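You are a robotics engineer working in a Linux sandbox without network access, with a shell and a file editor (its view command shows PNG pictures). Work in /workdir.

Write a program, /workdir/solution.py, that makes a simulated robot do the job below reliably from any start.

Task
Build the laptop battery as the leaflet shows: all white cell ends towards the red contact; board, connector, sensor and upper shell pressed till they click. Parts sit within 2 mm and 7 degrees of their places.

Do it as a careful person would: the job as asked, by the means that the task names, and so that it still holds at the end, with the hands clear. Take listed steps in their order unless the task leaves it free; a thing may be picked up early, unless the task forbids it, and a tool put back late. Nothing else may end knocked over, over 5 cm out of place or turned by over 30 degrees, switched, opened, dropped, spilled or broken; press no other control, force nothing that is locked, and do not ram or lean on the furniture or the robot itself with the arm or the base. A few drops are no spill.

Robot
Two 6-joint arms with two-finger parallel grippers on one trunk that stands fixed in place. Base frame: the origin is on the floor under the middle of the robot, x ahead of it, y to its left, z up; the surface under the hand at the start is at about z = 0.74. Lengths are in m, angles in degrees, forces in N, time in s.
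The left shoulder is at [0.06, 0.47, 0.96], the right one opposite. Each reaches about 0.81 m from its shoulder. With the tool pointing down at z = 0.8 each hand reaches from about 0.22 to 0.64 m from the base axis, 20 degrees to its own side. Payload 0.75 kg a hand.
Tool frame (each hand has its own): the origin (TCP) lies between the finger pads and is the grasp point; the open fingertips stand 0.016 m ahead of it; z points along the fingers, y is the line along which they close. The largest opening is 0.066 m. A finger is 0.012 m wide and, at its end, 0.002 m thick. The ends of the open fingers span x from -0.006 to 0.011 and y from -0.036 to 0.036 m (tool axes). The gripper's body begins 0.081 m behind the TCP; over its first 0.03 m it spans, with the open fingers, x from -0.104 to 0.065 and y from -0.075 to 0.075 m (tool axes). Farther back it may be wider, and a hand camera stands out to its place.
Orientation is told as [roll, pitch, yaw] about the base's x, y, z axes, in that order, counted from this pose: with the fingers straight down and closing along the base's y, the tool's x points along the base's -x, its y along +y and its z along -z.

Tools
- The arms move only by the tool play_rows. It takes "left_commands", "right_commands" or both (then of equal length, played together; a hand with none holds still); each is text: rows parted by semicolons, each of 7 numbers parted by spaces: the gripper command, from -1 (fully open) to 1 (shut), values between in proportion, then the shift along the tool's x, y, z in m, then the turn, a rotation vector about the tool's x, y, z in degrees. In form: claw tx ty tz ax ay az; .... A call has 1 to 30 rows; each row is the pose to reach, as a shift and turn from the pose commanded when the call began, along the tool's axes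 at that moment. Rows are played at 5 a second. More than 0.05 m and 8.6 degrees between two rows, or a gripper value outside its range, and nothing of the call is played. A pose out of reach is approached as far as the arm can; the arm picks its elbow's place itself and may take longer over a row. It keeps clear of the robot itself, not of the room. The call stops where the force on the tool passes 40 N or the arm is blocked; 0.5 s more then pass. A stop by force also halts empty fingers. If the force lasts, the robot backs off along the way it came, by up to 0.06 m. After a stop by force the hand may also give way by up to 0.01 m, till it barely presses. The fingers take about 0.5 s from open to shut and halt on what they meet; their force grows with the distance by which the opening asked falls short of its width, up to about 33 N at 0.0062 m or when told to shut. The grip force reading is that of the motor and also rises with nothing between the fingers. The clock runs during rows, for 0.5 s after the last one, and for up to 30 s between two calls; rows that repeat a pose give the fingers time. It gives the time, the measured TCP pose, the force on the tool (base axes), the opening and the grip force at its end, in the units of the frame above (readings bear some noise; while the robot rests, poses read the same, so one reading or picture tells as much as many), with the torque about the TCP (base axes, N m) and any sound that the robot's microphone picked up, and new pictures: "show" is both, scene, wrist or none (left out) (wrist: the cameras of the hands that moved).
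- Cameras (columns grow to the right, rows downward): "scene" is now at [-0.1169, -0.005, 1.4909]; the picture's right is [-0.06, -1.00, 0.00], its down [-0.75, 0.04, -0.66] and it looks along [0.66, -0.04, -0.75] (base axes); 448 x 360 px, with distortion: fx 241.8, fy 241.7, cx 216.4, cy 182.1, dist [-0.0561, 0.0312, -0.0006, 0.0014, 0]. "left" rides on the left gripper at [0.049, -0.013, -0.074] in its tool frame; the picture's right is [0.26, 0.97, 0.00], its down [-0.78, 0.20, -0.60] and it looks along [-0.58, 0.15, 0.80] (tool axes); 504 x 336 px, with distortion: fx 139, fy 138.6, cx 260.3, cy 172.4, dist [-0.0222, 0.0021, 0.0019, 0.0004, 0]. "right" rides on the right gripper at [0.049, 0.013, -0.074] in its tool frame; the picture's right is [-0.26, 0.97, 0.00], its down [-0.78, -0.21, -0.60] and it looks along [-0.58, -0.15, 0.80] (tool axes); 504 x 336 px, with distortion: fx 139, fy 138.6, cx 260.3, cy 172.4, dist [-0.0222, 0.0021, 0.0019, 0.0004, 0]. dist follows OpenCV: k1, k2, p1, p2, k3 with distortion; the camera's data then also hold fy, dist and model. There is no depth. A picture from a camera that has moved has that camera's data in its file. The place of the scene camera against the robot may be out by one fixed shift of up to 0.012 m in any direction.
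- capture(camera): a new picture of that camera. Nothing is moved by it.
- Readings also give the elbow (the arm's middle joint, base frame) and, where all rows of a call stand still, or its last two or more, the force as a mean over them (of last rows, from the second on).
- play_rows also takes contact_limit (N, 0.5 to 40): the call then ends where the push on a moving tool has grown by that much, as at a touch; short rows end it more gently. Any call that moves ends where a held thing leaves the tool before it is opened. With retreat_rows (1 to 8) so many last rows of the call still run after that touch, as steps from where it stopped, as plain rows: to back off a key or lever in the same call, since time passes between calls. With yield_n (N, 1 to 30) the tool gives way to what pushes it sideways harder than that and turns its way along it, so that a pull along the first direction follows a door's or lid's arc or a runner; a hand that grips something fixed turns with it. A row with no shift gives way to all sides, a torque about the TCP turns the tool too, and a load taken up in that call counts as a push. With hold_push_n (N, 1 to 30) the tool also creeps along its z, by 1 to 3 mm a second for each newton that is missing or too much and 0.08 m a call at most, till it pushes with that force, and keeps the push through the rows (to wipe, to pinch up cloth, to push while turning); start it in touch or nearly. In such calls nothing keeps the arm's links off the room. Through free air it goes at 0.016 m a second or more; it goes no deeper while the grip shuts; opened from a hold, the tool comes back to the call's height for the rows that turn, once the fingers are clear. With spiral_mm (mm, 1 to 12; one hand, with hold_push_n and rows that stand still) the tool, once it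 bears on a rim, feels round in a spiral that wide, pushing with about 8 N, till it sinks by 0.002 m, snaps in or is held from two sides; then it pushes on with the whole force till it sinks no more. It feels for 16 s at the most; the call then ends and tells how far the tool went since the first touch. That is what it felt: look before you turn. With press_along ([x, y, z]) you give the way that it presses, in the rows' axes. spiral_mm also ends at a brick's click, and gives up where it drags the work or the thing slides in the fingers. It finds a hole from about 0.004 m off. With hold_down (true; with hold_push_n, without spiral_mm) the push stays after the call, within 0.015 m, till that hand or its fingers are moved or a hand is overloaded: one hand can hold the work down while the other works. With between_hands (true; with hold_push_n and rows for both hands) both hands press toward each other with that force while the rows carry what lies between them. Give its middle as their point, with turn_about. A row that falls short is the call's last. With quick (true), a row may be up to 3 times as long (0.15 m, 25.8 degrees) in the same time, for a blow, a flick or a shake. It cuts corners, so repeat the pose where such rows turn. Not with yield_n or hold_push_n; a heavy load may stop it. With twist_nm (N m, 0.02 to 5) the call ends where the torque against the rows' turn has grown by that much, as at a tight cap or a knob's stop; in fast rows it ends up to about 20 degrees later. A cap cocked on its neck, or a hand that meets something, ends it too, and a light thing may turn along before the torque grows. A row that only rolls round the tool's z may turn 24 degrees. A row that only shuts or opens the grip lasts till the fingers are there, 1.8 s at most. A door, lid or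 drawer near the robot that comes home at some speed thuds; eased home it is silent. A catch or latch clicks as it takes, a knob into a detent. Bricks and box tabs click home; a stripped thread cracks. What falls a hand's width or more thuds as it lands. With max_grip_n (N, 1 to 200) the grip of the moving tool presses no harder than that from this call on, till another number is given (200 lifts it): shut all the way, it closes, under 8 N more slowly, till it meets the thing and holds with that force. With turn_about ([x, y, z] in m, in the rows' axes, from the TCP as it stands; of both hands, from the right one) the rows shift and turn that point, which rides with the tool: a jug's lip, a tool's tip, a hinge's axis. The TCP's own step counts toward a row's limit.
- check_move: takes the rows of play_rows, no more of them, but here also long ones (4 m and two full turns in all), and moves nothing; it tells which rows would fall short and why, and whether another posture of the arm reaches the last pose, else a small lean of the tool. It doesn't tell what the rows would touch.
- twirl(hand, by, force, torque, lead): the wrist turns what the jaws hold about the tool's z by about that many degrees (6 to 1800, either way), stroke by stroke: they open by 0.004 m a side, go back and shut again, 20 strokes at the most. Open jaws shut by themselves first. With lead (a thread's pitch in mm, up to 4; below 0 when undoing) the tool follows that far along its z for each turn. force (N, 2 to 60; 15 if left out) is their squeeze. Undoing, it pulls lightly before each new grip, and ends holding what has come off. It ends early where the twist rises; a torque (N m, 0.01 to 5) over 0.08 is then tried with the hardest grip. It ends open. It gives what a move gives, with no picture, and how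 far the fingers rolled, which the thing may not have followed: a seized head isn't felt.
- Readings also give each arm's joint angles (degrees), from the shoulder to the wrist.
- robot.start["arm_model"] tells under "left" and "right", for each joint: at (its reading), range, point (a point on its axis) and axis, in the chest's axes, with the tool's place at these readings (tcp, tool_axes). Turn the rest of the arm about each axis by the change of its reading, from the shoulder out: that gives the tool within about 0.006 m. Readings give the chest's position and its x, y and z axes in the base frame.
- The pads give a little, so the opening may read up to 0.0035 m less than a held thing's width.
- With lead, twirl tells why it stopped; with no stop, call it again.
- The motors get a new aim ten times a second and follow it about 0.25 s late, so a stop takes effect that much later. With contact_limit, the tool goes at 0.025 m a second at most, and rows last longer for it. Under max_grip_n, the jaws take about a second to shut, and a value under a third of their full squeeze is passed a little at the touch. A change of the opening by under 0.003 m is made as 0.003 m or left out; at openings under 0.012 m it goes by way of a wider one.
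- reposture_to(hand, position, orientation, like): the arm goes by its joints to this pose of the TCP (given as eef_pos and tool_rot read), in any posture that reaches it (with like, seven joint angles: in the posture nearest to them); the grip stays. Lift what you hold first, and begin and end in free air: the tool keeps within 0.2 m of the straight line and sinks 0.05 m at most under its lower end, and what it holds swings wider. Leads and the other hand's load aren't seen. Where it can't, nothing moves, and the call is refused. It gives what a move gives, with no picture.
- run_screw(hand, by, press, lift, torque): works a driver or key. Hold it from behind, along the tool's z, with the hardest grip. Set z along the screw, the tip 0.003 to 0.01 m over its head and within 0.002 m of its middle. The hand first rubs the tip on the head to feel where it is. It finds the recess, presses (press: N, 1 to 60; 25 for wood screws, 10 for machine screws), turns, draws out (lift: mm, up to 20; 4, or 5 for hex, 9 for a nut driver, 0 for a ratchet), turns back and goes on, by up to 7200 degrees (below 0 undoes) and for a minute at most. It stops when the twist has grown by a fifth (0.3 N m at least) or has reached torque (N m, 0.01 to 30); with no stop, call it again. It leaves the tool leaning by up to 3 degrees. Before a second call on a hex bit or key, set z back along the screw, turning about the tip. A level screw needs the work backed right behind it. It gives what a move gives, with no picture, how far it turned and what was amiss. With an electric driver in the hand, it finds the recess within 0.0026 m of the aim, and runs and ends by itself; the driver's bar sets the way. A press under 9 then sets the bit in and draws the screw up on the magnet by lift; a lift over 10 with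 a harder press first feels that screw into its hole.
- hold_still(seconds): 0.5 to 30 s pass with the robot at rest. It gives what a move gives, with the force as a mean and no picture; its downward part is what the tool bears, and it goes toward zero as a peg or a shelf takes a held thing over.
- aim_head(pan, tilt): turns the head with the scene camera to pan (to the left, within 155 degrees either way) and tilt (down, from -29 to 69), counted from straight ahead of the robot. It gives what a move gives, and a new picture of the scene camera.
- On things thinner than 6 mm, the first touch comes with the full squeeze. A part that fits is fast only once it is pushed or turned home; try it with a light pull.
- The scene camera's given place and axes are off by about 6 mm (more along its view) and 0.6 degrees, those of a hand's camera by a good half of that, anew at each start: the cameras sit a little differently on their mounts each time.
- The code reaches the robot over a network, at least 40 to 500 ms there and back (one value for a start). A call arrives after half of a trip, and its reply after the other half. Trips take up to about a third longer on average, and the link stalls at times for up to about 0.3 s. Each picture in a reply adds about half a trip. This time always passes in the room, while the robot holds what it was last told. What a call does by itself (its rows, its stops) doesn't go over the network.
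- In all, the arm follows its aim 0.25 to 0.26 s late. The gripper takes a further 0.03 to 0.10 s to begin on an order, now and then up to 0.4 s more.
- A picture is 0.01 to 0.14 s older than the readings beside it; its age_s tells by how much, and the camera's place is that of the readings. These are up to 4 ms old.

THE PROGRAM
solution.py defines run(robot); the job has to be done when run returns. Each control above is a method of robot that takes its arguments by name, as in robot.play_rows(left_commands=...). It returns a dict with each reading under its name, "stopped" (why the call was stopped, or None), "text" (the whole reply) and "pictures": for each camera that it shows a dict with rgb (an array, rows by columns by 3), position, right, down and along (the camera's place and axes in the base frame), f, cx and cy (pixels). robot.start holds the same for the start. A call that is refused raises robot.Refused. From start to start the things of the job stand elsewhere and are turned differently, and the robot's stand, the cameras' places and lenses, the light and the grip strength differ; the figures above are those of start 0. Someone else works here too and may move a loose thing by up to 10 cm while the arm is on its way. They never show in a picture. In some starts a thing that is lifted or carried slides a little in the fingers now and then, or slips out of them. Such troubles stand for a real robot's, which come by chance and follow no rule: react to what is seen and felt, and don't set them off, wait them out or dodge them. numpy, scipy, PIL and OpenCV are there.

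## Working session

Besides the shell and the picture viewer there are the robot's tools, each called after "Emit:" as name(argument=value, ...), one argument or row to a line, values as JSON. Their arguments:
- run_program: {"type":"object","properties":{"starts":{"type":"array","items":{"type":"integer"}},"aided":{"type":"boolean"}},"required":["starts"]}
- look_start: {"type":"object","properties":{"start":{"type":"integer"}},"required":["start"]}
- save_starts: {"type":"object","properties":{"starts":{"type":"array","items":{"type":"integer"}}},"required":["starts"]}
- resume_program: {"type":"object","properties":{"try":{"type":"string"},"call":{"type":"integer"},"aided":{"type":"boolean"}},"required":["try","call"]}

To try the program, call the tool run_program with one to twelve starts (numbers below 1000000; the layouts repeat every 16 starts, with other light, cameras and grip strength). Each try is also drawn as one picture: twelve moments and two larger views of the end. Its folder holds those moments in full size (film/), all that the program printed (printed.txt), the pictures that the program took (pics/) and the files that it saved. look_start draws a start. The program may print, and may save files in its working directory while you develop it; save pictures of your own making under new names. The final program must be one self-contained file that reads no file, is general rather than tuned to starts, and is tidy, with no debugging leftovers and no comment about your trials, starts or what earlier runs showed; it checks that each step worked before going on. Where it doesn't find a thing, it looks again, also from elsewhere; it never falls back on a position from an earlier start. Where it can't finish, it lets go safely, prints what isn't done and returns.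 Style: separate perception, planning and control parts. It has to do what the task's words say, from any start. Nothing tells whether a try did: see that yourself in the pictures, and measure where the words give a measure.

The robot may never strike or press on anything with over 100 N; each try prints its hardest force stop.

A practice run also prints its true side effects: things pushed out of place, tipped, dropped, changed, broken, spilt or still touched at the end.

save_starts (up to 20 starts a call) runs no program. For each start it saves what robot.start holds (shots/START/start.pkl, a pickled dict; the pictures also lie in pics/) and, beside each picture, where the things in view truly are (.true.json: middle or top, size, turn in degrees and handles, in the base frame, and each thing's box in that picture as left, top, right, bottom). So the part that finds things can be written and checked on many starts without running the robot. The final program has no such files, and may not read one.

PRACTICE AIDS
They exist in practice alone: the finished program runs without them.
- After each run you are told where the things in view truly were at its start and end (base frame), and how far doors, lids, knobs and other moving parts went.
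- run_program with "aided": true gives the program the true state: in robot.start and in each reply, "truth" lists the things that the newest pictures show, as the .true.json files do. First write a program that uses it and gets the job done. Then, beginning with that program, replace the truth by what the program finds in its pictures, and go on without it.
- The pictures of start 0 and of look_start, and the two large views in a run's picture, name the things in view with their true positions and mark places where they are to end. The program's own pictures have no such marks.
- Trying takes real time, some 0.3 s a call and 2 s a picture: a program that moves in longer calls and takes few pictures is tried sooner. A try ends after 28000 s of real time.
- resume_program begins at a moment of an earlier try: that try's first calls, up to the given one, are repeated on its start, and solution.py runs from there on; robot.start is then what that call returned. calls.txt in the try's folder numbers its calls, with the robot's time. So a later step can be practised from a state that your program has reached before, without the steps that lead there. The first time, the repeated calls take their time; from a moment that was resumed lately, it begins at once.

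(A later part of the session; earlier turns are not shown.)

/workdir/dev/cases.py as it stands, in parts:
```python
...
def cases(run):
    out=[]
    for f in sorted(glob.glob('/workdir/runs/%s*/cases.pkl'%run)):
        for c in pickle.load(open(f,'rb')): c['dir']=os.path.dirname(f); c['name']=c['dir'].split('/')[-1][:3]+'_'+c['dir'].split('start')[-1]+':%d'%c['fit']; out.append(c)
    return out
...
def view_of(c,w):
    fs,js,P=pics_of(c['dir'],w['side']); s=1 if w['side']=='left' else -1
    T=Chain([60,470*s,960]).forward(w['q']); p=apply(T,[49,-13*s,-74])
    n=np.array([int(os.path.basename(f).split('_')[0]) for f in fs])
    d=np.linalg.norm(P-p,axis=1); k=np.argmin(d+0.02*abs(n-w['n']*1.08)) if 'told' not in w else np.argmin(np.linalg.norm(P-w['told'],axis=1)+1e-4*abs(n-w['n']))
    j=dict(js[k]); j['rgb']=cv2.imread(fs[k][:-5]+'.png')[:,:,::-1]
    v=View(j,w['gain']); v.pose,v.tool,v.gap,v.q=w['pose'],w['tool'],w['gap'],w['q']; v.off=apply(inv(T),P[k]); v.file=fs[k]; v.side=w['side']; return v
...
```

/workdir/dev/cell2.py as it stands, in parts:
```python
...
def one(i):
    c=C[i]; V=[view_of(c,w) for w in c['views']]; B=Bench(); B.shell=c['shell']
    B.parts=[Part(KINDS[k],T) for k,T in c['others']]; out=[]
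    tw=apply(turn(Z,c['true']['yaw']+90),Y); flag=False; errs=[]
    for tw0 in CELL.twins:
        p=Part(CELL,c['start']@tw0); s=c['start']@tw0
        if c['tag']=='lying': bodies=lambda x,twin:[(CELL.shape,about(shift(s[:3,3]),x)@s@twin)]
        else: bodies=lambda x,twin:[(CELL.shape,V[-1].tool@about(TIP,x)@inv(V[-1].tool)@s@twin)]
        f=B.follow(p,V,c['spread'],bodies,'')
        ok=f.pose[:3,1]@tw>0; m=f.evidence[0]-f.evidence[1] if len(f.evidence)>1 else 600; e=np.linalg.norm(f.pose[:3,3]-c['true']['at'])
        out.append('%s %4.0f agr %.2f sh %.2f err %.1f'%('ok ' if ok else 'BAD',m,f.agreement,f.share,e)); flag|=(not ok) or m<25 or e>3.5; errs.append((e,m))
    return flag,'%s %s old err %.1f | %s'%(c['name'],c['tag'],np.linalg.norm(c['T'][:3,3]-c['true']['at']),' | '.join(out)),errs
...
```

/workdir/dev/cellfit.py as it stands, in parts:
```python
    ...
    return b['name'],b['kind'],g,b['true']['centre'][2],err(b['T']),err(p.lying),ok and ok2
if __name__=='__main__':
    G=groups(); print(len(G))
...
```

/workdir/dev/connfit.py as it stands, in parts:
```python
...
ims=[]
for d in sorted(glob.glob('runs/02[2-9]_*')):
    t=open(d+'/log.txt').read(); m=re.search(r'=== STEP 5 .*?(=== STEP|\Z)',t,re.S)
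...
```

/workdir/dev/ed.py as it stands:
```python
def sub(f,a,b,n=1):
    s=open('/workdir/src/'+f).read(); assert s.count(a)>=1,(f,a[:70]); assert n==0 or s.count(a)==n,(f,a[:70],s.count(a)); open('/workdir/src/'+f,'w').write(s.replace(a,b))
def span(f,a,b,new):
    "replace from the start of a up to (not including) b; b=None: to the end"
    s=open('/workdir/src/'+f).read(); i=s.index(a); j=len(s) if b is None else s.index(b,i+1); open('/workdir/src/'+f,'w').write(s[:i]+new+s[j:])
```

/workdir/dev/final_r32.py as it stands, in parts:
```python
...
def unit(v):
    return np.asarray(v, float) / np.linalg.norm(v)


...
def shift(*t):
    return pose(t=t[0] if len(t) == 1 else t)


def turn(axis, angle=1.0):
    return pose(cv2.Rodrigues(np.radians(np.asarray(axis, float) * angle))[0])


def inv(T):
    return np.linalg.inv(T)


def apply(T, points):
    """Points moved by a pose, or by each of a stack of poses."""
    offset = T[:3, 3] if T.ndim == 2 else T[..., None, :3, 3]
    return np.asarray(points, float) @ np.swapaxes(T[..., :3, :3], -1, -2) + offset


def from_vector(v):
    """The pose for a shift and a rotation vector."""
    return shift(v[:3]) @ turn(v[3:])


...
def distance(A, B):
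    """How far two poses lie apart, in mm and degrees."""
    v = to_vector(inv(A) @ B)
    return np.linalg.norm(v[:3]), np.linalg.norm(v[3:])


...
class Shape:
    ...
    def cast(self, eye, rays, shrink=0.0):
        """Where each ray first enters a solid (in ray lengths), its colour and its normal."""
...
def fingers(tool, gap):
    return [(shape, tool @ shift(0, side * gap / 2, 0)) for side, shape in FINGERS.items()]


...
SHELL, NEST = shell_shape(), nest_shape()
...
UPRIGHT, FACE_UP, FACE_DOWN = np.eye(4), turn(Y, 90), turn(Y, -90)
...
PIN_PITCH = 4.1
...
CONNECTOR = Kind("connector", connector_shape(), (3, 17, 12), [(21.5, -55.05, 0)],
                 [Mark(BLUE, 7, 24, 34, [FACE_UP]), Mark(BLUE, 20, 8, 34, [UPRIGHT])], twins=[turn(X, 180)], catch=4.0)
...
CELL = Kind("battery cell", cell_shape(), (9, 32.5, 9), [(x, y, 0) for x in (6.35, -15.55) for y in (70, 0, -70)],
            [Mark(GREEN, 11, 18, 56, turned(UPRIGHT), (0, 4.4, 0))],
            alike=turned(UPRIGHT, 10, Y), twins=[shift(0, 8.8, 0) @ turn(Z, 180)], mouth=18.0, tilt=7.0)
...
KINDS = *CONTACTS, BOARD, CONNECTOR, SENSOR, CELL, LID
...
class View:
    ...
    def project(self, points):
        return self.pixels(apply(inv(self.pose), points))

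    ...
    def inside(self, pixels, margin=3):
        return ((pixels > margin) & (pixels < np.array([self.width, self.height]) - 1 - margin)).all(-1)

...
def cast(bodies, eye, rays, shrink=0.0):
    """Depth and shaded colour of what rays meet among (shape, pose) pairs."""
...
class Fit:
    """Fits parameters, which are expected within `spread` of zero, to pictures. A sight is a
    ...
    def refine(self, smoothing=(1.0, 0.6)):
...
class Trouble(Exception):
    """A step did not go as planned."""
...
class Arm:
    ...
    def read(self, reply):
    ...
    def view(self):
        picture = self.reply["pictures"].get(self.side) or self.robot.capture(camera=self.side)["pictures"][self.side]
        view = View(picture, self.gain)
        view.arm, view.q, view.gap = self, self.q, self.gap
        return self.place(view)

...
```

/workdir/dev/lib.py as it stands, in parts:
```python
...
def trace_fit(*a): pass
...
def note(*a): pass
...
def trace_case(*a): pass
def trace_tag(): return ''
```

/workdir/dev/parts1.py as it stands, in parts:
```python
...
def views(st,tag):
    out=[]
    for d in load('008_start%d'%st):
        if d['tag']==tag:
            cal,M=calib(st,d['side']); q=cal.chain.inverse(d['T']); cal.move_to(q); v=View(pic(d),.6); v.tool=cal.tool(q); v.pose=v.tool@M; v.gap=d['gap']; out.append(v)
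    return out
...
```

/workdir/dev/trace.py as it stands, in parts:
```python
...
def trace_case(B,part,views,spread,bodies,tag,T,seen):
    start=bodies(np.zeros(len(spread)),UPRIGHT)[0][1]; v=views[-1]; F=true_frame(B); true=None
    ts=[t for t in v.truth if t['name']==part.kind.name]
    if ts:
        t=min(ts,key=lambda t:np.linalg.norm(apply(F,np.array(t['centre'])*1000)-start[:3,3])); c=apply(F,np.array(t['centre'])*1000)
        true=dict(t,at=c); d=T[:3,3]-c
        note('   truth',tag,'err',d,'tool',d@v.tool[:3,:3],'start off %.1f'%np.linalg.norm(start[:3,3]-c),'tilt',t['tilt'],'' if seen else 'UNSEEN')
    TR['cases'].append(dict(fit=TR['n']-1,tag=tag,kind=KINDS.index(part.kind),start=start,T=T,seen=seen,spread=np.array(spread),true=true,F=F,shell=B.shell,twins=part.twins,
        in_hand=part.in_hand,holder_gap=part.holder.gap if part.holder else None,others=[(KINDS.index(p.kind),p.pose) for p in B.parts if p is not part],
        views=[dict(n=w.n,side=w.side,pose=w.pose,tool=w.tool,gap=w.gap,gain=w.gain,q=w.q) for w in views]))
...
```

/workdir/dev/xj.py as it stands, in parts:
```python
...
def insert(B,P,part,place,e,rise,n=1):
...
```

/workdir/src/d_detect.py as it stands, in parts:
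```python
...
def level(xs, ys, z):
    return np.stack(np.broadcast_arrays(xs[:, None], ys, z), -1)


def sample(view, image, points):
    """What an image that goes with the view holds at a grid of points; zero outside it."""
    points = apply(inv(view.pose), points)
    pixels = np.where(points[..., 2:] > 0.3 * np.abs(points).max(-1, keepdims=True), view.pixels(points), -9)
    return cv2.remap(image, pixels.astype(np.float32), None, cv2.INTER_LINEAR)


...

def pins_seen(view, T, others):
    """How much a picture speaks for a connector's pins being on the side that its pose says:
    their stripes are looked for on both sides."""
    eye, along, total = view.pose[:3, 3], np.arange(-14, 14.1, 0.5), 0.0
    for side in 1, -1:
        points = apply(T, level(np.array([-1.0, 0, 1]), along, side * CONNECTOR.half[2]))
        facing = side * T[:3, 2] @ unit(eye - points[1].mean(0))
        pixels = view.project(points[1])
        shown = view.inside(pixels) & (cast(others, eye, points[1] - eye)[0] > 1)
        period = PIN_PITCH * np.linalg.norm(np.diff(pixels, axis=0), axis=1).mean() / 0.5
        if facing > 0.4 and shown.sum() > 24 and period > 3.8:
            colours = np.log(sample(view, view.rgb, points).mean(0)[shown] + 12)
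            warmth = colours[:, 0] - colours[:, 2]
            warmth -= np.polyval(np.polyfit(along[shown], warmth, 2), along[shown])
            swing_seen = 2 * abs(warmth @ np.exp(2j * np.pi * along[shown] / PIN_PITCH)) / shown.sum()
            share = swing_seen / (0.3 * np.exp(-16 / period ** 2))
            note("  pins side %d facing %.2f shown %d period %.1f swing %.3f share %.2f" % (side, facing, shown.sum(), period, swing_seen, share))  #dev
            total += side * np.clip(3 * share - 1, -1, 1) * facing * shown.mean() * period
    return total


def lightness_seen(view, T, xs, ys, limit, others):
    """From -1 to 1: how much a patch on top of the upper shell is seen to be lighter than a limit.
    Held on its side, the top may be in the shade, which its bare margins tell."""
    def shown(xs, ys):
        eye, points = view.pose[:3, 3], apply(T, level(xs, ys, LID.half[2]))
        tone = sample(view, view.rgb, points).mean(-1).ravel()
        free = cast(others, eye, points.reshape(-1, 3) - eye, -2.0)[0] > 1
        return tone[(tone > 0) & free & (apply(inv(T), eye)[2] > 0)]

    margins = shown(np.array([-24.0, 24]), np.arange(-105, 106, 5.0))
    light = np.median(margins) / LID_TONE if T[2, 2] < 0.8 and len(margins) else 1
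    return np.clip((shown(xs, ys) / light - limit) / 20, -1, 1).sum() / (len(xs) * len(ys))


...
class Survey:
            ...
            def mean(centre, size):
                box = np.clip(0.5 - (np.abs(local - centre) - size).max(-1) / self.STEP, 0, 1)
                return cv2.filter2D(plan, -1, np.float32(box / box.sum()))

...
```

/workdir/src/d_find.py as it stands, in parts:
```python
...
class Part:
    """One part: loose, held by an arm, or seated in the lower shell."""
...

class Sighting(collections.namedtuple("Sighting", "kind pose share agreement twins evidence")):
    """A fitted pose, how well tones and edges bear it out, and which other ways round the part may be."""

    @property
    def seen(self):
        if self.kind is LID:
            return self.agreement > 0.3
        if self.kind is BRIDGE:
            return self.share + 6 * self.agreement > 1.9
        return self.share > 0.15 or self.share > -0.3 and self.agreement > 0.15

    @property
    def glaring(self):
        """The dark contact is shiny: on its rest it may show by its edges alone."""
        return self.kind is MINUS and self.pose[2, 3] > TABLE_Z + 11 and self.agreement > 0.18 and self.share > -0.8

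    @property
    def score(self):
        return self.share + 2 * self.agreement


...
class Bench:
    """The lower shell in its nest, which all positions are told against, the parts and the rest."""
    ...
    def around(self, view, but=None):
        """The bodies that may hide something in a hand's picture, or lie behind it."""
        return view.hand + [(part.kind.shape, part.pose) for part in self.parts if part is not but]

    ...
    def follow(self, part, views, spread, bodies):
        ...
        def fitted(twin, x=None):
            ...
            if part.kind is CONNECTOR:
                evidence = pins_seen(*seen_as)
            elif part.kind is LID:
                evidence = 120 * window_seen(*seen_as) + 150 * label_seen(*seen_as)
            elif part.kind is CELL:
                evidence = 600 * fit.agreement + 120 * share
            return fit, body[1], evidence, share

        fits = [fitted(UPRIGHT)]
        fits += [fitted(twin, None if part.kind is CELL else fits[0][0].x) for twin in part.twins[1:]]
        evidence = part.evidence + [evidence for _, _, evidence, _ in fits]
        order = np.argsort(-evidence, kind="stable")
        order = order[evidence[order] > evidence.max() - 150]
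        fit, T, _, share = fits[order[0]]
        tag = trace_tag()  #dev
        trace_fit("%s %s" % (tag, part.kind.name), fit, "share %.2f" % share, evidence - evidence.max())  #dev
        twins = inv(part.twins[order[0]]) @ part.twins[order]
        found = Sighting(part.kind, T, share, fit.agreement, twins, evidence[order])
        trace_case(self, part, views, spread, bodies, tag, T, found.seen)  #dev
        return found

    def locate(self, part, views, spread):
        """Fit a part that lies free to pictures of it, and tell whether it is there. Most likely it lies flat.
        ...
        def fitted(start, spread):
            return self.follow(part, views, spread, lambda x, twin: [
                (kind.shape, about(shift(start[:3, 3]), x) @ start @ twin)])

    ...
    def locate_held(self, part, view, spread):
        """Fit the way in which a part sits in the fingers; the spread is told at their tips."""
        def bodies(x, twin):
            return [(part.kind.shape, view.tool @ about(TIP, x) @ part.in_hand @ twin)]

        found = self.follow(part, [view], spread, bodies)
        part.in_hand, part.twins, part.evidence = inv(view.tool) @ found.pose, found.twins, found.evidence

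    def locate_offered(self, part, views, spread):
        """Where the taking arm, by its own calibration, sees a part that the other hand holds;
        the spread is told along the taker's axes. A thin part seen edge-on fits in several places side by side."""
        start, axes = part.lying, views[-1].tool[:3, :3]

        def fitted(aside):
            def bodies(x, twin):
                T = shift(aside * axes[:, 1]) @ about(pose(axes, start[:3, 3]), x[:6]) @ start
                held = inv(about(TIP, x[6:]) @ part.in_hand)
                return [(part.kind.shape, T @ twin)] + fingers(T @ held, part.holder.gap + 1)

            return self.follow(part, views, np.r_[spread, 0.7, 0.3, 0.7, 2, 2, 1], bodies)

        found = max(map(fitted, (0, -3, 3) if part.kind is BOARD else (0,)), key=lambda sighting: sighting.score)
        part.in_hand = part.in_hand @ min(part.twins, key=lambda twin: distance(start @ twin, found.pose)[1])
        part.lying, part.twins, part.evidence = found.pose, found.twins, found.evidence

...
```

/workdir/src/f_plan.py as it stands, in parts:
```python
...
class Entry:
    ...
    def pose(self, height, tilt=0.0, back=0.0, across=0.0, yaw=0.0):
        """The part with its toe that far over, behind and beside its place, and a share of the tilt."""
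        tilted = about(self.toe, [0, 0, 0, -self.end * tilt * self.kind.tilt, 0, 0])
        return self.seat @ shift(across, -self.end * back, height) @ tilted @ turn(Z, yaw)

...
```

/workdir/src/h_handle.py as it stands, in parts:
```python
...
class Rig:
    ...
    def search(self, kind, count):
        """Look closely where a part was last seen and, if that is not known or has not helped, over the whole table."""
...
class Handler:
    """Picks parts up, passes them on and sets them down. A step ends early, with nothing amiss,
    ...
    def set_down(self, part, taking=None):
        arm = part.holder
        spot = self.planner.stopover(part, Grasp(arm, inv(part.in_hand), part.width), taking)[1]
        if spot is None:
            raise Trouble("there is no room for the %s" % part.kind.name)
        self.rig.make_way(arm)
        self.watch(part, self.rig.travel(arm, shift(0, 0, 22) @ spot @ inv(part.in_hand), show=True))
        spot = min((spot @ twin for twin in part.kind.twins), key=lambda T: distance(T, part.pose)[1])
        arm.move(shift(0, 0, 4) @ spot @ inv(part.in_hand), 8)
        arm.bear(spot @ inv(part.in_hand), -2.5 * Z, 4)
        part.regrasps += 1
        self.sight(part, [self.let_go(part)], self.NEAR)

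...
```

```bash
cd /workdir; python3 - <<'E'
import sys; sys.path.insert(0,'dev'); from ed import *
s=open('src/d_detect.py').read()
a=s.index('def pins_seen('); b=s.index('def lightness_seen(')
new='''def stripes_seen(view, T, others):
    """How much a picture speaks for or against the stripes of the pins being on top of a connector."""
    eye, along = view.pose[:3, 3], np.arange(-14, 14.1, 0.5)
    points = apply(T, level(np.array([-1.0, 0, 1]), along, CONNECTOR.half[2]))
    facing = T[:3, 2] @ unit(eye - points[1].mean(0))
    pixels = view.project(points[1])
    shown = view.inside(pixels) & (cast(others, eye, points[1] - eye)[0] > 1)
    period = PIN_PITCH * np.linalg.norm(np.diff(pixels, axis=0), axis=1).mean() / 0.5
    if not (facing > 0.4 and shown.sum() > 24 and period > 3.8):
        return 0.0
    colours = np.log(sample(view, view.rgb, points).mean(0)[shown] + 12)
    warmth = colours[:, 0] - colours[:, 2]
    warmth -= np.polyval(np.polyfit(along[shown], warmth, 2), along[shown])
    swing_seen = 2 * abs(warmth @ np.exp(2j * np.pi * along[shown] / PIN_PITCH)) / shown.sum()
    share = swing_seen / (0.3 * np.exp(-16 / period ** 2))
    return np.clip(3 * share - 1, -1, 1) * facing * shown.mean() * period


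def pins_seen(view, T, others):
    """How much a picture speaks for a connector's pins being on the side that its pose says, not the opposite one."""
    return stripes_seen(view, T, others) - stripes_seen(view, T @ turn(X, 180), others)


'''
open('src/d_detect.py','w').write(s[:a]+new+s[b:])
E
cat > dev/t_q2.py <<'E'
from lib import *
from cases import *
K=KINDS.index(CONNECTOR); t0=time.time()
runs=sorted(glob.glob('runs/02[2-9]_*'))[::-1][int(sys.argv[1])::2]
for d in runs:
    if not os.path.exists(d+'/cases.pkl'): continue
    seen=set()
    for c in cases(os.path.basename(d)):
        if c['kind']!=K or not c['true']: continue
        err=np.linalg.norm(c['T'][:3,3]-c['true']['at'])
        try: v=view_of(c,c['views'][-1])
        except Exception: continue
        T=c['T']
        others=fingers(v.tool,v.gap)+[(KINDS[k].shape,T) for k,T in c['others']]+[(SHELL,c['shell']),(NEST,c['shell'])]
        if c['tag']=='offered': others+=fingers(T@inv(c['in_hand']),c['holder_gap']+1)
        e=[stripes_seen(v,T@turn(X,a)@shift(0,0,5),others) for a in (90,-90)]
        print('%.2f'%max(e),c['name'],c['tag'],'err %.1f'%err,'own %.1f %.1f'%(stripes_seen(v,T,others),stripes_seen(v,T@turn(X,180),others)),flush=True)
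    if time.time()-t0>80: break
print('-9 done',d)
E
(dev/py dev/t_q2.py 0 > /tmp/q0.txt 2>&1 &); dev/py dev/t_q2.py 1 > /tmp/q1.txt 2>&1; sleep 4; cat /tmp/q0.txt /tmp/q1.txt | wc -l; cat /tmp/q0.txt /tmp/q1.txt | sort -rn | head -40; tail -qn1 /tmp/q?.txt
```

```text
1827
3.17 029_226:118 offered err 1.2 own 0.0 0.0
3.01 025_148:169 offered err 1.6 own 0.0 0.0
2.70 025_148:168 offered err 1.7 own 0.0 0.0
2.44 022_116:122 offered err 1.6 own 0.0 0.0
2.27 026_164:151 offered err 0.8 own 0.0 0.0
2.16 026_164:150 offered err 0.7 own 0.0 0.0
2.15 027_180:149 offered err 2.2 own 0.0 0.0
1.75 029_196:152 offered err 1.0 own 0.0 0.0
1.52 028_183:142 offered err 1.9 own 0.0 0.0
1.35 023_132:116 offered err 0.9 own 0.0 0.0
1.33 023_128:99 offered err 1.6 own 0.0 0.0
1.14 028_183:141 offered err 1.5 own 0.0 0.0
1.08 022_116:123 offered err 1.8 own 0.0 0.0
0.97 023_120:100 offered err 1.6 own 0.0 0.0
0.96 023_132:115 offered err 1.0 own 0.0 0.0
0.84 022_116:166 held err 1.2 own 0.0 0.0
0.82 026_178:148 offered err 1.6 own 0.0 0.0
0.80 023_119:98 offered err 2.5 own 0.0 0.0
0.75 022_116:170 held err 2.0 own 0.0 0.0
0.67 029_186:177 offered err 1.0 own 0.0 0.0
0.64 029_196:153 offered err 1.4 own 0.0 0.0
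0.63 024_136:121 offered err 1.7 own 0.0 0.0
0.61 028_182:137 lying err 1.3 own 0.0 0.0
0.59 028_182:136 lying err 1.3 own 0.0 0.0
0.50 029_184:135 offered err 0.9 own 0.0 0.0
0.35 023_128:100 offered err 2.5 own 0.0 0.0
0.28 023_120:99 offered err 1.0 own 0.0 0.0
0.25 027_180:150 offered err 1.8 own 0.0 0.0
0.00 029_235:169 held err 0.8 own 6.1 0.0
0.00 029_235:167 held err 0.6 own 6.1 0.0
0.00 029_235:165 held err 0.6 own 6.1 0.0
0.00 029_235:163 held err 0.4 own 6.1 0.0
0.00 029_235:161 held err 0.7 own 6.1 0.0
0.00 029_235:160 offered err 4.1 own 5.3 0.0
0.00 029_235:159 offered err 3.7 own 2.9 0.0
0.00 029_235:158 held err 2.4 own 0.0 0.0
0.00 029_235:157 held err 2.7 own 0.0 0.0
0.00 029_235:156 offered err 3.3 own 0.0 0.0
0.00 029_235:155 offered err 2.7 own 0.0 0.0
0.00 029_235:154 held err 1.7 own 0.0 0.0
-9 done runs/022_start116
-9 done runs/022_start113
```

```bash
cd /workdir; cat > dev/t_q3.py <<'E'
from lib import *
from cases import *
K=KINDS.index(CONNECTOR); t0=time.time()
def detail(view,T,others):
    eye, along = view.pose[:3, 3], np.arange(-14, 14.1, 0.5)
    points = apply(T, level(np.array([-1.0, 0, 1]), along, CONNECTOR.half[2]))
    facing = T[:3, 2] @ unit(eye - points[1].mean(0))
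    pixels = view.project(points[1])
    shown = view.inside(pixels) & (cast(others, eye, points[1] - eye)[0] > 1)
    period = PIN_PITCH * np.linalg.norm(np.diff(pixels, axis=0), axis=1).mean() / 0.5
    if not (facing > 0.4 and shown.sum() > 24 and period > 3.8): return None
    colours = np.log(sample(view, view.rgb, points).mean(0)[shown] + 12)
    warmth = colours[:, 0] - colours[:, 2]
    warmth -= np.polyval(np.polyfit(along[shown], warmth, 2), along[shown])
    sw = 2 * abs(warmth @ np.exp(2j * np.pi * along[shown] / PIN_PITCH)) / shown.sum()
    share = sw / (0.3 * np.exp(-16 / period ** 2))
    return sw**2/2/warmth.var(),share,shown.mean(),facing,period,np.clip(3 * share - 1, -1, 1) * facing * shown.mean() * period
if __name__=='__main__':
  runs=sorted(glob.glob('runs/02[2-9]_*'))[::-1][int(sys.argv[1])::2]
  for d in runs:
    if not os.path.exists(d+'/cases.pkl'): continue
    for c in cases(os.path.basename(d)):
        if c['kind']!=K or not c['true']: continue
        v=view_of(c,c['views'][-1]); T=c['T']
        others=fingers(v.tool,v.gap)+[(KINDS[k].shape,T) for k,T in c['others']]+[(SHELL,c['shell']),(NEST,c['shell'])]
        if c['tag']=='offered': others+=fingers(T@inv(c['in_hand']),c['holder_gap']+1)
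        for tag,S in ('end',T@turn(X,90)@shift(0,0,5)),('end',T@turn(X,-90)@shift(0,0,5)),('top',T):
            r=detail(v,S,others)
            if r: print(tag,c['name'],c['tag'],*['%.2f'%x for x in r],flush=True)
E
(dev/py dev/t_q3.py 0 > /tmp/q0.txt 2>&1 &); dev/py dev/t_q3.py 1 > /tmp/q1.txt 2>&1; sleep 4; cat /tmp/q0.txt /tmp/q1.txt > /tmp/q.txt; echo purity share shown facing period e; grep -c ^end /tmp/q.txt; grep ^end /tmp/q.txt | awk '$9>0' | sort -k4 -rn | head -12; python3 - <<'E'
import numpy as np
r=np.array([list(map(float,l.split()[3:])) for l in open('/tmp/q.txt') if l.startswith('top')]); r=r[r[:,5]>0]
print(len(r)); print(np.percentile(r,[2,5,10,25,50,90],axis=0).round(2))
E
```

```text
purity share shown facing period e
260
end 029_186:177 offered 0.31 0.48 0.49 0.68 4.42 0.67
end 025_148:169 offered 0.24 0.75 0.58 0.91 5.68 3.01
end 026_164:151 offered 0.18 0.61 0.56 0.92 5.34 2.27
end 026_164:150 offered 0.18 0.63 0.56 0.95 4.55 2.16
end 029_196:152 offered 0.17 0.58 0.58 0.94 4.33 1.75
end 023_132:116 offered 0.17 0.51 0.54 0.90 5.18 1.35
end 025_148:168 offered 0.16 0.76 0.60 0.95 4.79 2.70
end 029_184:135 offered 0.13 0.40 0.56 0.89 5.17 0.50
end 022_116:123 offered 0.13 0.46 0.54 0.92 5.54 1.08
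end 022_116:122 offered 0.13 0.66 0.56 0.95 4.67 2.44
end 022_116:166 held 0.12 0.44 1.00 0.67 4.07 0.84
end 029_226:118 offered 0.11 0.63 0.67 0.97 5.41 3.17
1017
[[0.34 0.57 0.81 0.5  4.13 2.31]
 [0.46 0.73 0.86 0.6  4.31 2.98]
 [0.57 0.84 1.   0.71 4.54 3.56]
 [0.69 1.03 1.   0.88 5.23 4.46]
 [0.8  1.25 1.   0.92 5.76 5.14]
 [0.92 1.64 1.   0.98 6.75 6.19]]
```

```bash
cd /workdir; python3 - <<'E'
import sys; sys.path.insert(0,'dev'); from ed import *
sub('d_detect.py','''def stripes_seen(view, T, others):
    """How much a picture speaks for or against the stripes of the pins being on top of a connector."""''','''def stripes_seen(view, T, others, purity=0.0):
    """How much a picture speaks for or against the stripes of the pins being on top of a connector;
    nothing unless they make up that share of the pattern there."""''')
sub('d_detect.py','''    share = swing_seen / (0.3 * np.exp(-16 / period ** 2))
''','''    if swing_seen ** 2 < 2 * purity * warmth.var():
        return 0.0
    share = swing_seen / (0.3 * np.exp(-16 / period ** 2))
''')
sub('d_detect.py','''def lightness_seen(''','''def quarter_turns(view, T, others):
    """If the pins show on what was taken for an end of the connector: the ways in which it may truly lie."""
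    longer = CONNECTOR.half[1] - CONNECTOR.half[2]
    return [turn(X, angle) @ shift(0, k * longer, longer) for angle in (90, -90)
            if stripes_seen(view, T @ turn(X, angle) @ shift(0, 0, longer), others, 0.5) > 2 for k in (-1, 0, 1)]


def lightness_seen(''')
sub('d_find.py','''"kind pose share agreement twins evidence")):
    """A fitted pose, how well tones and edges bear it out, and which other ways round the part may be."""''','''"kind pose share agreement spin twins evidence")):
    """A fitted pose, how well tones and edges bear it out, how the part is turned against what was thought,
    and which other ways round it may be."""''')
span('d_find.py','''        fits = [fitted(UPRIGHT)]
''','''        trace_case(self''','''        fits, twins, evidence = [fitted(UPRIGHT)], part.twins, part.evidence
        if part.kind is CONNECTOR and len(twins) > 1:
            hiding = bodies(fits[0].fit.x, UPRIGHT)[1:] + self.around(views[-1], part) + self.fixture
            turns = {fitted(spin): spin for spin in quarter_turns(views[-1], fits[0].pose, hiding)}
        fits += [fitted(twin, None if part.kind is CELL else fits[0][0].x) for twin in twins[1:]]
        evidence = evidence + [evidence for _, _, evidence, _ in fits]
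        order = np.argsort(-evidence, kind="stable")
        order = order[evidence[order] > evidence.max() - 150]
        fit, T, _, share = fits[order[0]]
        tag = trace_tag()  #dev
        trace_fit("%s %s" % (tag, part.kind.name), fit, "share %.2f" % share, evidence - evidence.max())  #dev
        spin = twins[order[0]]
        found = Sighting(part.kind, T, share, fit.agreement, spin, inv(spin) @ twins[order], evidence[order])
''')
E
sed -n '/    def follow/,/    def locate(/p' src/d_find.py; grep -n "Sighting(" src/*.py; cat dev/ed.py
```

```text
    def follow(self, part, views, spread, bodies):
        """Fit bodies(x, twin), of which the first is the part, and weigh which way round it is."""
        def fitted(twin, x=None):
            sights = [(view, lambda x: bodies(x, twin), self.around(view, part) + self.fixture)
                      for view in views]
            fit = Fit(sights, spread, x)
            (fit.search(swarm=600) if x is None else fit).refine()
            body, *beside = bodies(fit.x, twin)
            evidence, share = likeness(views[-1], body, beside + sights[-1][2], 0.7) or (0.0, 0.0)
            seen_as = views[-1], body[1], beside + sights[-1][2]
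            if part.kind is CONNECTOR:
                evidence = pins_seen(*seen_as)
            elif part.kind is LID:
                evidence = 120 * window_seen(*seen_as) + 150 * label_seen(*seen_as)
            elif part.kind is CELL:
                evidence = 600 * fit.agreement + 120 * share
            return fit, body[1], evidence, share

        fits, twins, evidence = [fitted(UPRIGHT)], part.twins, part.evidence
        if part.kind is CONNECTOR and len(twins) > 1:
            hiding = bodies(fits[0].fit.x, UPRIGHT)[1:] + self.around(views[-1], part) + self.fixture
            turns = {fitted(spin): spin for spin in quarter_turns(views[-1], fits[0].pose, hiding)}
        fits += [fitted(twin, None if part.kind is CELL else fits[0][0].x) for twin in twins[1:]]
        evidence = evidence + [evidence for _, _, evidence, _ in fits]
        order = np.argsort(-evidence, kind="stable")
        order = order[evidence[order] > evidence.max() - 150]
        fit, T, _, share = fits[order[0]]
        tag = trace_tag()  #dev
        trace_fit("%s %s" % (tag, part.kind.name), fit, "share %.2f" % share, evidence - evidence.max())  #dev
        spin = twins[order[0]]
        found = Sighting(part.kind, T, share, fit.agreement, spin, inv(spin) @ twins[order], evidence[order])
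        trace_case(self, part, views, spread, bodies, tag, T, found.seen)  #dev
        return found

    def locate(self, part, views, spread):
src/d_find.py:94:class Sighting(collections.namedtuple("Sighting", "kind pose share agreement spin twins evidence")):
src/d_find.py:301:        found = Sighting(part.kind, T, share, fit.agreement, spin, inv(spin) @ twins[order], evidence[order])
def sub(f,a,b,n=1):
    s=open('/workdir/src/'+f).read(); assert s.count(a)>=1,(f,a[:70]); assert n==0 or s.count(a)==n,(f,a[:70],s.count(a)); open('/workdir/src/'+f,'w').write(s.replace(a,b))
def span(f,a,b,new):
    "replace from the start of a up to (not including) b; b=None: to the end"
    s=open('/workdir/src/'+f).read(); i=s.index(a); j=len(s) if b is None else s.index(b,i+1); open('/workdir/src/'+f,'w').write(s[:i]+new+s[j:])
```

```bash
cd /workdir; python3 - <<'E'
import sys; sys.path.insert(0,'dev'); from ed import *
span('d_find.py','''        fits, twins, evidence = [fitted(UPRIGHT)]''','''        order = np.argsort(-evidence, kind''','''        fits, twins, evidence = [fitted(UPRIGHT)], part.twins, part.evidence
        if part.kind is CONNECTOR and len(twins) > 1:
            body, *beside = bodies(fits[0][0].x, UPRIGHT)
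            spins = quarter_turns(views[-1], body[1], beside + self.around(views[-1], part) + self.fixture)
            if spins:
                note("QUARTER TURN")  #dev
                others = [fitted(spin) for spin in spins]
                best = np.argmax([fit.agreement + share / 2 for fit, _, _, share in others])
                fits, twins, evidence = [others[best]], spins[best] @ twins, 0 * evidence
        fits += [fitted(twin, None if part.kind is CELL else fits[0][0].x) for twin in twins[1:]]
        evidence = evidence + [evidence for _, _, evidence, _ in fits]
''')
sub('d_find.py','''        part.in_hand = part.in_hand @ min(part.twins, key=lambda twin: distance(start @ twin, found.pose)[1])
''','''        part.in_hand = part.in_hand @ found.spin
''')
sub('h_handle.py','''        spot = min((spot @ twin for twin in part.kind.twins), key=lambda T: distance(T, part.pose)[1])
''','''        spot = min((spot @ twin for twin in part.kind.twins), key=lambda T: distance(T, part.pose)[1])
        if distance(spot, part.pose)[1] > 60:
            raise Trouble("the %s is not held as it seemed" % part.kind.name)
''')
E
grep -n "twins" src/*.py | cut -c1-170
cat > dev/t_q4.py <<'E'
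from lib import *
from cases import *
K=KINDS.index(CONNECTOR); t0=time.time()
class A: pass
runs=sorted(glob.glob('runs/02[7-9]_*'))[::-1][int(sys.argv[1])::2]
for d in runs:
    if not os.path.exists(d+'/cases.pkl'): continue
    n=0
    for c in cases(os.path.basename(d)):
        if c['kind']!=K or not c['true'] or np.linalg.norm(c['T'][:3,3]-c['true']['at'])>2.5: continue
        v=view_of(c,c['views'][-1]); T0=c['T']; v.hand=fingers(v.tool,v.gap) if 'hand' not in dir(v) else None
        B=Bench(); B.shell=c['shell']; B.play=np.zeros(3)
        others=fingers(v.tool,v.gap)+B.fixture
        if c['tag']=='offered': others+=fingers(T0@inv(c['in_hand']),c['holder_gap']+1)
        if stripes_seen(v,T0,others)<1: continue
        n+=1
        if n>3: continue
        st=T0@turn(X,90)
        place=lambda x:[(CONNECTOR.shape,st@from_vector(x))]
        fit=Fit([(v,place,others)],np.array([.5,4,4,4,1,1.])).search(swarm=600).refine(); W=place(fit.x)[0][1]
        p=Part(CONNECTOR,W); B.parts=[p]
        if c['tag']=='lying': B.locate(p,[v],Handler.NEAR); R=p.lying
        else:
            h=A(); p.holder=h; p.width=6
            if c['tag']=='held':
                h.tool=v.tool; p.in_hand=inv(v.tool)@W; B.locate_held(p,v,Handler.SLIPPED); R=p.pose
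            else:
                h.tool=T0@inv(c['in_hand']); h.gap=c['holder_gap']; p.in_hand=inv(h.tool)@W; B.locate_offered(p,[v],[1.5, 1.5, 0.6, 1.2, 1.2, 1.2]); R=p.lying
                assert distance(p.pose,R)[1]<20
        print(c['name'],c['tag'],'wrong %.1f %.0f'%distance(W,T0),'-> %.1f %.0f'%distance(R,T0),flush=True)
    if time.time()-t0>45: break
E
sed -i "s/; v.hand=fingers(v.tool,v.gap) if 'hand' not in dir(v) else None//" dev/t_q4.py; grep -n "def hand" -B1 -A4 src/*.py | head -20
(dev/py dev/t_q4.py 0 > /tmp/q0.txt 2>&1 &); dev/py dev/t_q4.py 1 > /tmp/q1.txt 2>&1; sleep 4; cat /tmp/q0.txt /tmp/q1.txt | head -90
```

```text
src/b_models.py:99:    alike: turns that change nothing. twins: turns that change only its looks.
src/b_models.py:104:    def __init__(self, name, shape, half, places, marks, alike=(UPRIGHT,), twins=(),
src/b_models.py:108:        self.marks, self.alike, self.twins = marks, np.array(alike), np.array([UPRIGHT, *twins])
src/b_models.py:169:             twins=[turn(X, 180)], tilt=4.0, catch=1.0)
src/b_models.py:171:                 [Mark(BLUE, 7, 24, 34, [FACE_UP]), Mark(BLUE, 20, 8, 34, [UPRIGHT])], twins=[turn(X, 180)], catch=4.0)
src/b_models.py:175:              twins=[turn(X, a) for a in (90, 180, 270)], tilt=17.0, catch=1.0)
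src/b_models.py:178:            alike=turned(UPRIGHT, 10, Y), twins=[shift(0, 8.8, 0) @ turn(Z, 180)], mouth=18.0, tilt=7.0)
src/b_models.py:181:           twins=[shift(-5.9, 69.75, 0) @ turn(Z, 180)], mouth=17.0, tilt=0.7, catch=1.0, base=9.0)
src/d_find.py:17:        self.twins = np.array(turned(UPRIGHT)) if self.upturned else self.kind.twins
src/d_find.py:18:        self.evidence = np.zeros(len(self.twins))
src/d_find.py:26:        return len(self.twins) > 1 and np.ptp(self.evidence) < 6
src/d_find.py:94:class Sighting(collections.namedtuple("Sighting", "kind pose share agreement spin twins evidence")):
src/d_find.py:289:        fits, twins, evidence = [fitted(UPRIGHT)], part.twins, part.evidence
src/d_find.py:290:        if part.kind is CONNECTOR and len(twins) > 1:
src/d_find.py:297:                fits, twins, evidence = [others[best]], spins[best] @ twins, 0 * evidence
src/d_find.py:298:        fits += [fitted(twin, None if part.kind is CELL else fits[0][0].x) for twin in twins[1:]]
src/d_find.py:305:        spin = twins[order[0]]
src/d_find.py:306:        found = Sighting(part.kind, T, share, fit.agreement, spin, inv(spin) @ twins[order], evidence[order])
src/d_find.py:343:            part.lying, part.twins, part.evidence, part.shaky = found.pose, found.twins, found.evidence, False
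src/d_find.py:354:        part.in_hand, part.twins, part.evidence = inv(view.tool) @ found.pose, found.twins, found.evidence
src/d_find.py:371:        part.lying, part.twins, part.evidence = found.pose, found.twins, found.evidence
src/h_handle.py:269:        spot = min((spot @ twin for twin in part.kind.twins), key=lambda T: distance(T, part.pose)[1])
src/i_fit.py:61:        part.twins, part.evidence = part.twins[:1], part.evidence[:1]
src/c_fit.py-49-    @property
src/c_fit.py:50:    def hand(self):
src/c_fit.py-51-        """The fingers that stand in the picture."""
src/c_fit.py-52-        return [] if self.tool is None else fingers(self.tool, self.gap)
src/c_fit.py-53-
src/c_fit.py-54-    @functools.lru_cache(maxsize=8)
--
src/f_plan.py-25-
src/f_plan.py:26:def hand_cloud(opening):
src/f_plan.py-27-    return np.r_[finger_cloud(opening), BODY_POINTS]
src/f_plan.py-28-
src/f_plan.py-29-
src/f_plan.py-30-def clearance(points, solids):
--
src/f_plan.py-61-
src/f_plan.py:62:def hands_apart(tool, width, tools, widths, spare):
src/f_plan.py-63-    """How much room a hand leaves each of some others on one part, while either is open."""
src/f_plan.py-64-    room = np.full(len(tools), np.inf)
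src/f_plan.py-65-    for opening, openings in (width, spread_for(widths)), (spread_for(width), widths):
src/f_plan.py-66-        theirs, mine = inv(tool) @ tools, inv(tools) @ tool
029_235:161 held wrong 6.0 91 -> 6.2 92
029_235:163 held wrong 5.8 91 -> 6.1 90
029_235:165 held wrong 5.3 90 -> 5.5 90
029_211:185 offered wrong 4.1 92 -> 4.3 92
029_211:186 offered wrong 6.0 90 -> 5.8 90
029_211:189 held wrong 6.7 90 -> 6.9 91
Traceback (most recent call last):
  File "/workdir/dev/t_q4.py", line 22, in <module>
    if c['tag']=='lying': B.locate(p,[v],Handler.NEAR); R=p.lying
                          ~~~~~~~~^^^^^^^^^^^^^^^^^^^^
  File "/workdir/src/d_find.py", line 323, in locate
    start, flat = part.at_rest(), self.flat_pose(part)
                                  ~~~~~~~~~~~~~~^^^^^^
  File "/workdir/src/d_find.py", line 157, in flat_pose
    on_table = clutter.at(clutter.ground, apply(T, cloud)).max() < TABLE_Z + 2.5
               ^^^^^^^^^^
AttributeError: 'NoneType' object has no attribute 'at'
Traceback (most recent call last):
  File "/workdir/dev/t_q4.py", line 22, in <module>
    if c['tag']=='lying': B.locate(p,[v],Handler.NEAR); R=p.lying
                          ~~~~~~~~^^^^^^^^^^^^^^^^^^^^
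  File "/workdir/src/d_find.py", line 323, in locate
    start, flat = part.at_rest(), self.flat_pose(part)
                                  ~~~~~~~~~~~~~~^^^^^^
  File "/workdir/src/d_find.py", line 157, in flat_pose
    on_table = clutter.at(clutter.ground, apply(T, cloud)).max() < TABLE_Z + 2.5
               ^^^^^^^^^^
AttributeError: 'NoneType' object has no attribute 'at'
```

```bash
cd /workdir; python3 - <<'E'
import sys; sys.path.insert(0,'dev'); from ed import *
span('d_detect.py','def quarter_turns(','def lightness_seen(','''def quarter_turns(view, T, others):
    """If the pins show on what was taken for an end of the connector: the ways in which it may truly lie."""
    longer = CONNECTOR.half[1] - CONNECTOR.half[2]
    spins = [turn(X, angle) @ shift(0, 0, out) for angle in (90, -90) for out in np.linspace(-longer, longer, 5)]
    evidence = [stripes_seen(view, T @ spin, others, 0.5) for spin in spins]
    return [spins[np.argmax(evidence)] @ shift(0, k * longer, 0) for k in (-1, 0, 1)] if max(evidence) > 2 else []


''')
E
sed -i "s/B=Bench(); B.shell/B=Bench(); B.flat_pose=lambda p:None; B.shell/" dev/t_q4.py
(dev/py dev/t_q4.py 0 > /tmp/q0.txt 2>&1 &); dev/py dev/t_q4.py 1 > /tmp/q1.txt 2>&1; sleep 4; cat /tmp/q0.txt /tmp/q1.txt | awk '{printf "%s | ", $0; if (NR%2==0) print ""}' | head -70
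```

```text
029_235:161 held wrong 6.0 91 -> 6.2 92 | 029_235:163 held wrong 5.8 91 -> 6.1 90 | 
029_235:165 held wrong 5.3 90 -> 5.5 90 | 029_211:185 offered wrong 4.1 92 -> 4.3 92 | 
029_211:186 offered wrong 6.0 90 -> 5.8 90 | 029_211:189 held wrong 6.7 90 -> 6.9 91 | 
029_196:142 lying wrong 6.6 90 -> 7.1 89 | 029_196:143 lying wrong 6.7 90 -> 7.2 89 | 
029_196:156 offered wrong 2.9 89 -> 0.3 2 | 029_192:143 lying wrong 6.9 91 -> 6.9 91 | 
029_192:144 lying wrong 6.9 91 -> 6.9 91 | 029_192:153 offered wrong 2.9 91 -> 1.6 1 | 
029_189:127 offered wrong 1.5 88 -> 4.1 2 | 029_189:128 offered wrong 1.5 87 -> 0.5 3 | 
029_189:129 held wrong 4.7 88 -> 3.2 3 | 029_186:166 lying wrong 6.8 90 -> 7.3 89 | 
029_186:167 lying wrong 6.8 90 -> 7.3 89 | 029_186:196 lying wrong 4.4 88 -> 4.5 87 | 
028_219:149 offered wrong 3.5 90 -> 3.4 90 | 028_219:150 offered wrong 3.4 88 -> 5.5 2 | 
028_219:151 held wrong 2.2 89 -> 0.7 1 | 028_202:137 lying wrong 6.7 90 -> 7.4 90 | 
028_202:138 lying wrong 6.8 90 -> 7.4 90 | 028_202:145 offered wrong 2.4 91 -> 4.1 2 | 
028_185:133 offered wrong 3.5 90 -> 3.5 90 | 028_185:134 offered wrong 2.9 90 -> 3.4 1 | 
028_185:135 held wrong 3.4 94 -> 3.7 95 | 028_182:130 lying wrong 6.6 90 -> 0.2 0 | 
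028_182:131 lying wrong 6.6 90 -> 0.1 0 | 028_182:144 offered wrong 5.2 93 -> 4.9 93 | 
028_177:133 lying wrong 6.9 90 -> 6.9 90 | 028_177:134 lying wrong 7.0 90 -> 7.0 90 | 
028_177:141 offered wrong 4.6 91 -> 5.0 91 | 027_203:144 lying wrong 6.7 90 -> 0.1 0 | 
027_203:145 lying wrong 6.7 89 -> 0.2 1 | 027_203:152 offered wrong 3.4 88 -> 2.2 3 | 
027_180:141 lying wrong 6.8 90 -> 8.2 89 | 027_180:142 lying wrong 6.8 90 -> 8.1 89 | 
027_180:153 offered wrong 2.7 91 -> 0.6 1 | 027_173:117 offered wrong 2.4 92 -> 1.8 2 | 
027_173:118 offered wrong 1.7 93 -> 3.4 3 | 027_173:119 held wrong 4.9 93 -> 3.2 5 | 
027_170:142 lying wrong 6.9 90 -> 6.7 90 | 027_170:143 lying wrong 6.9 90 -> 6.6 90 | 
027_170:150 offered wrong 3.6 88 -> 3.5 88 | 027_168:126 offered wrong 3.9 91 -> 3.9 90 | 
027_168:127 held wrong 4.2 90 -> 0.5 2 | 027_168:129 held wrong 5.4 86 -> 2.0 1 | 
029_226:107 lying wrong 6.8 90 -> 7.0 90 | 029_226:108 lying wrong 6.8 90 -> 7.0 90 | 
029_226:123 held wrong 5.0 93 -> 3.5 1 | 029_197:128 lying wrong 5.3 91 -> 5.1 91 | 
029_197:136 lying wrong 5.0 90 -> 7.6 91 | 029_197:137 lying wrong 7.0 90 -> 8.3 91 | 
029_193:170 lying wrong 6.8 90 -> 0.2 0 | 029_193:171 lying wrong 6.8 90 -> 6.7 91 | 
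029_193:180 offered wrong 5.0 90 -> 5.1 90 | 029_191:134 offered wrong 4.4 89 -> 4.4 89 | 
029_191:135 offered wrong 4.2 91 -> 4.5 91 | 029_191:136 held wrong 2.6 93 -> 2.0 4 | 
029_188:131 offered wrong 4.4 90 -> 3.0 1 | 029_188:132 offered wrong 0.8 88 -> 5.0 3 | 
029_188:133 held wrong 3.9 90 -> 1.4 1 | 029_184:151 held wrong 5.4 86 -> 1.3 2 | 
029_184:153 held wrong 5.7 89 -> 1.9 0 | 029_184:155 held wrong 5.7 88 -> 3.5 4 | 
028_210:105 lying wrong 7.0 90 -> 7.0 90 | 028_210:106 lying wrong 7.0 90 -> 7.1 90 | 
028_210:107 lying wrong 6.8 90 -> 6.8 90 | 028_195:166 held wrong 1.2 93 -> 3.3 1 | 
028_195:168 held wrong 5.4 90 -> 5.5 90 | 028_195:170 held wrong 5.9 90 -> 2.5 0 | 
028_183:133 lying wrong 6.6 89 -> 6.6 89 | 028_183:134 lying wrong 6.6 89 -> 6.6 89 | 
028_183:139 held wrong 7.2 91 -> 7.3 90 | 028_176:117 lying wrong 6.9 90 -> 6.6 90 | 
028_176:118 lying wrong 6.9 90 -> 6.6 90 | 028_176:125 offered wrong 3.5 90 -> 3.0 0 | 
028_174:134 lying wrong 6.6 90 -> 8.3 91 | 028_174:135 lying wrong 6.6 90 -> 8.3 92 | 
028_174:138 lying wrong 7.1 91 -> 7.5 91 | 027_194:121 lying wrong 7.0 90 -> 7.1 90 | 
027_194:122 lying wrong 7.0 90 -> 7.1 90 | 027_194:133 offered wrong 4.3 90 -> 3.3 1 | 
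027_179:144 lying wrong 6.9 90 -> 7.4 91 | 027_179:145 lying wrong 6.9 90 -> 7.4 92 | 
027_179:150 held wrong 6.8 90 -> 6.7 91 | 027_172:126 lying wrong 5.4 91 -> 0.1 0 | 
027_172:128 lying wrong 7.1 90 -> 7.1 90 | 027_172:129 held wrong 7.0 89 -> 6.9 89 | 
027_169:131 offered wrong 2.4 91 -> 2.1 2 | 027_169:135 held wrong 5.1 87 -> 1.1 2 | 
027_169:137 held wrong 5.3 88 -> 5.2 87 | 027_165:145 offered wrong 4.4 89 -> 4.3 89 | 
027_165:146 offered wrong 7.2 92 -> 7.4 92 | 027_165:147 held wrong 5.2 90 -> 5.4 90 | 
```

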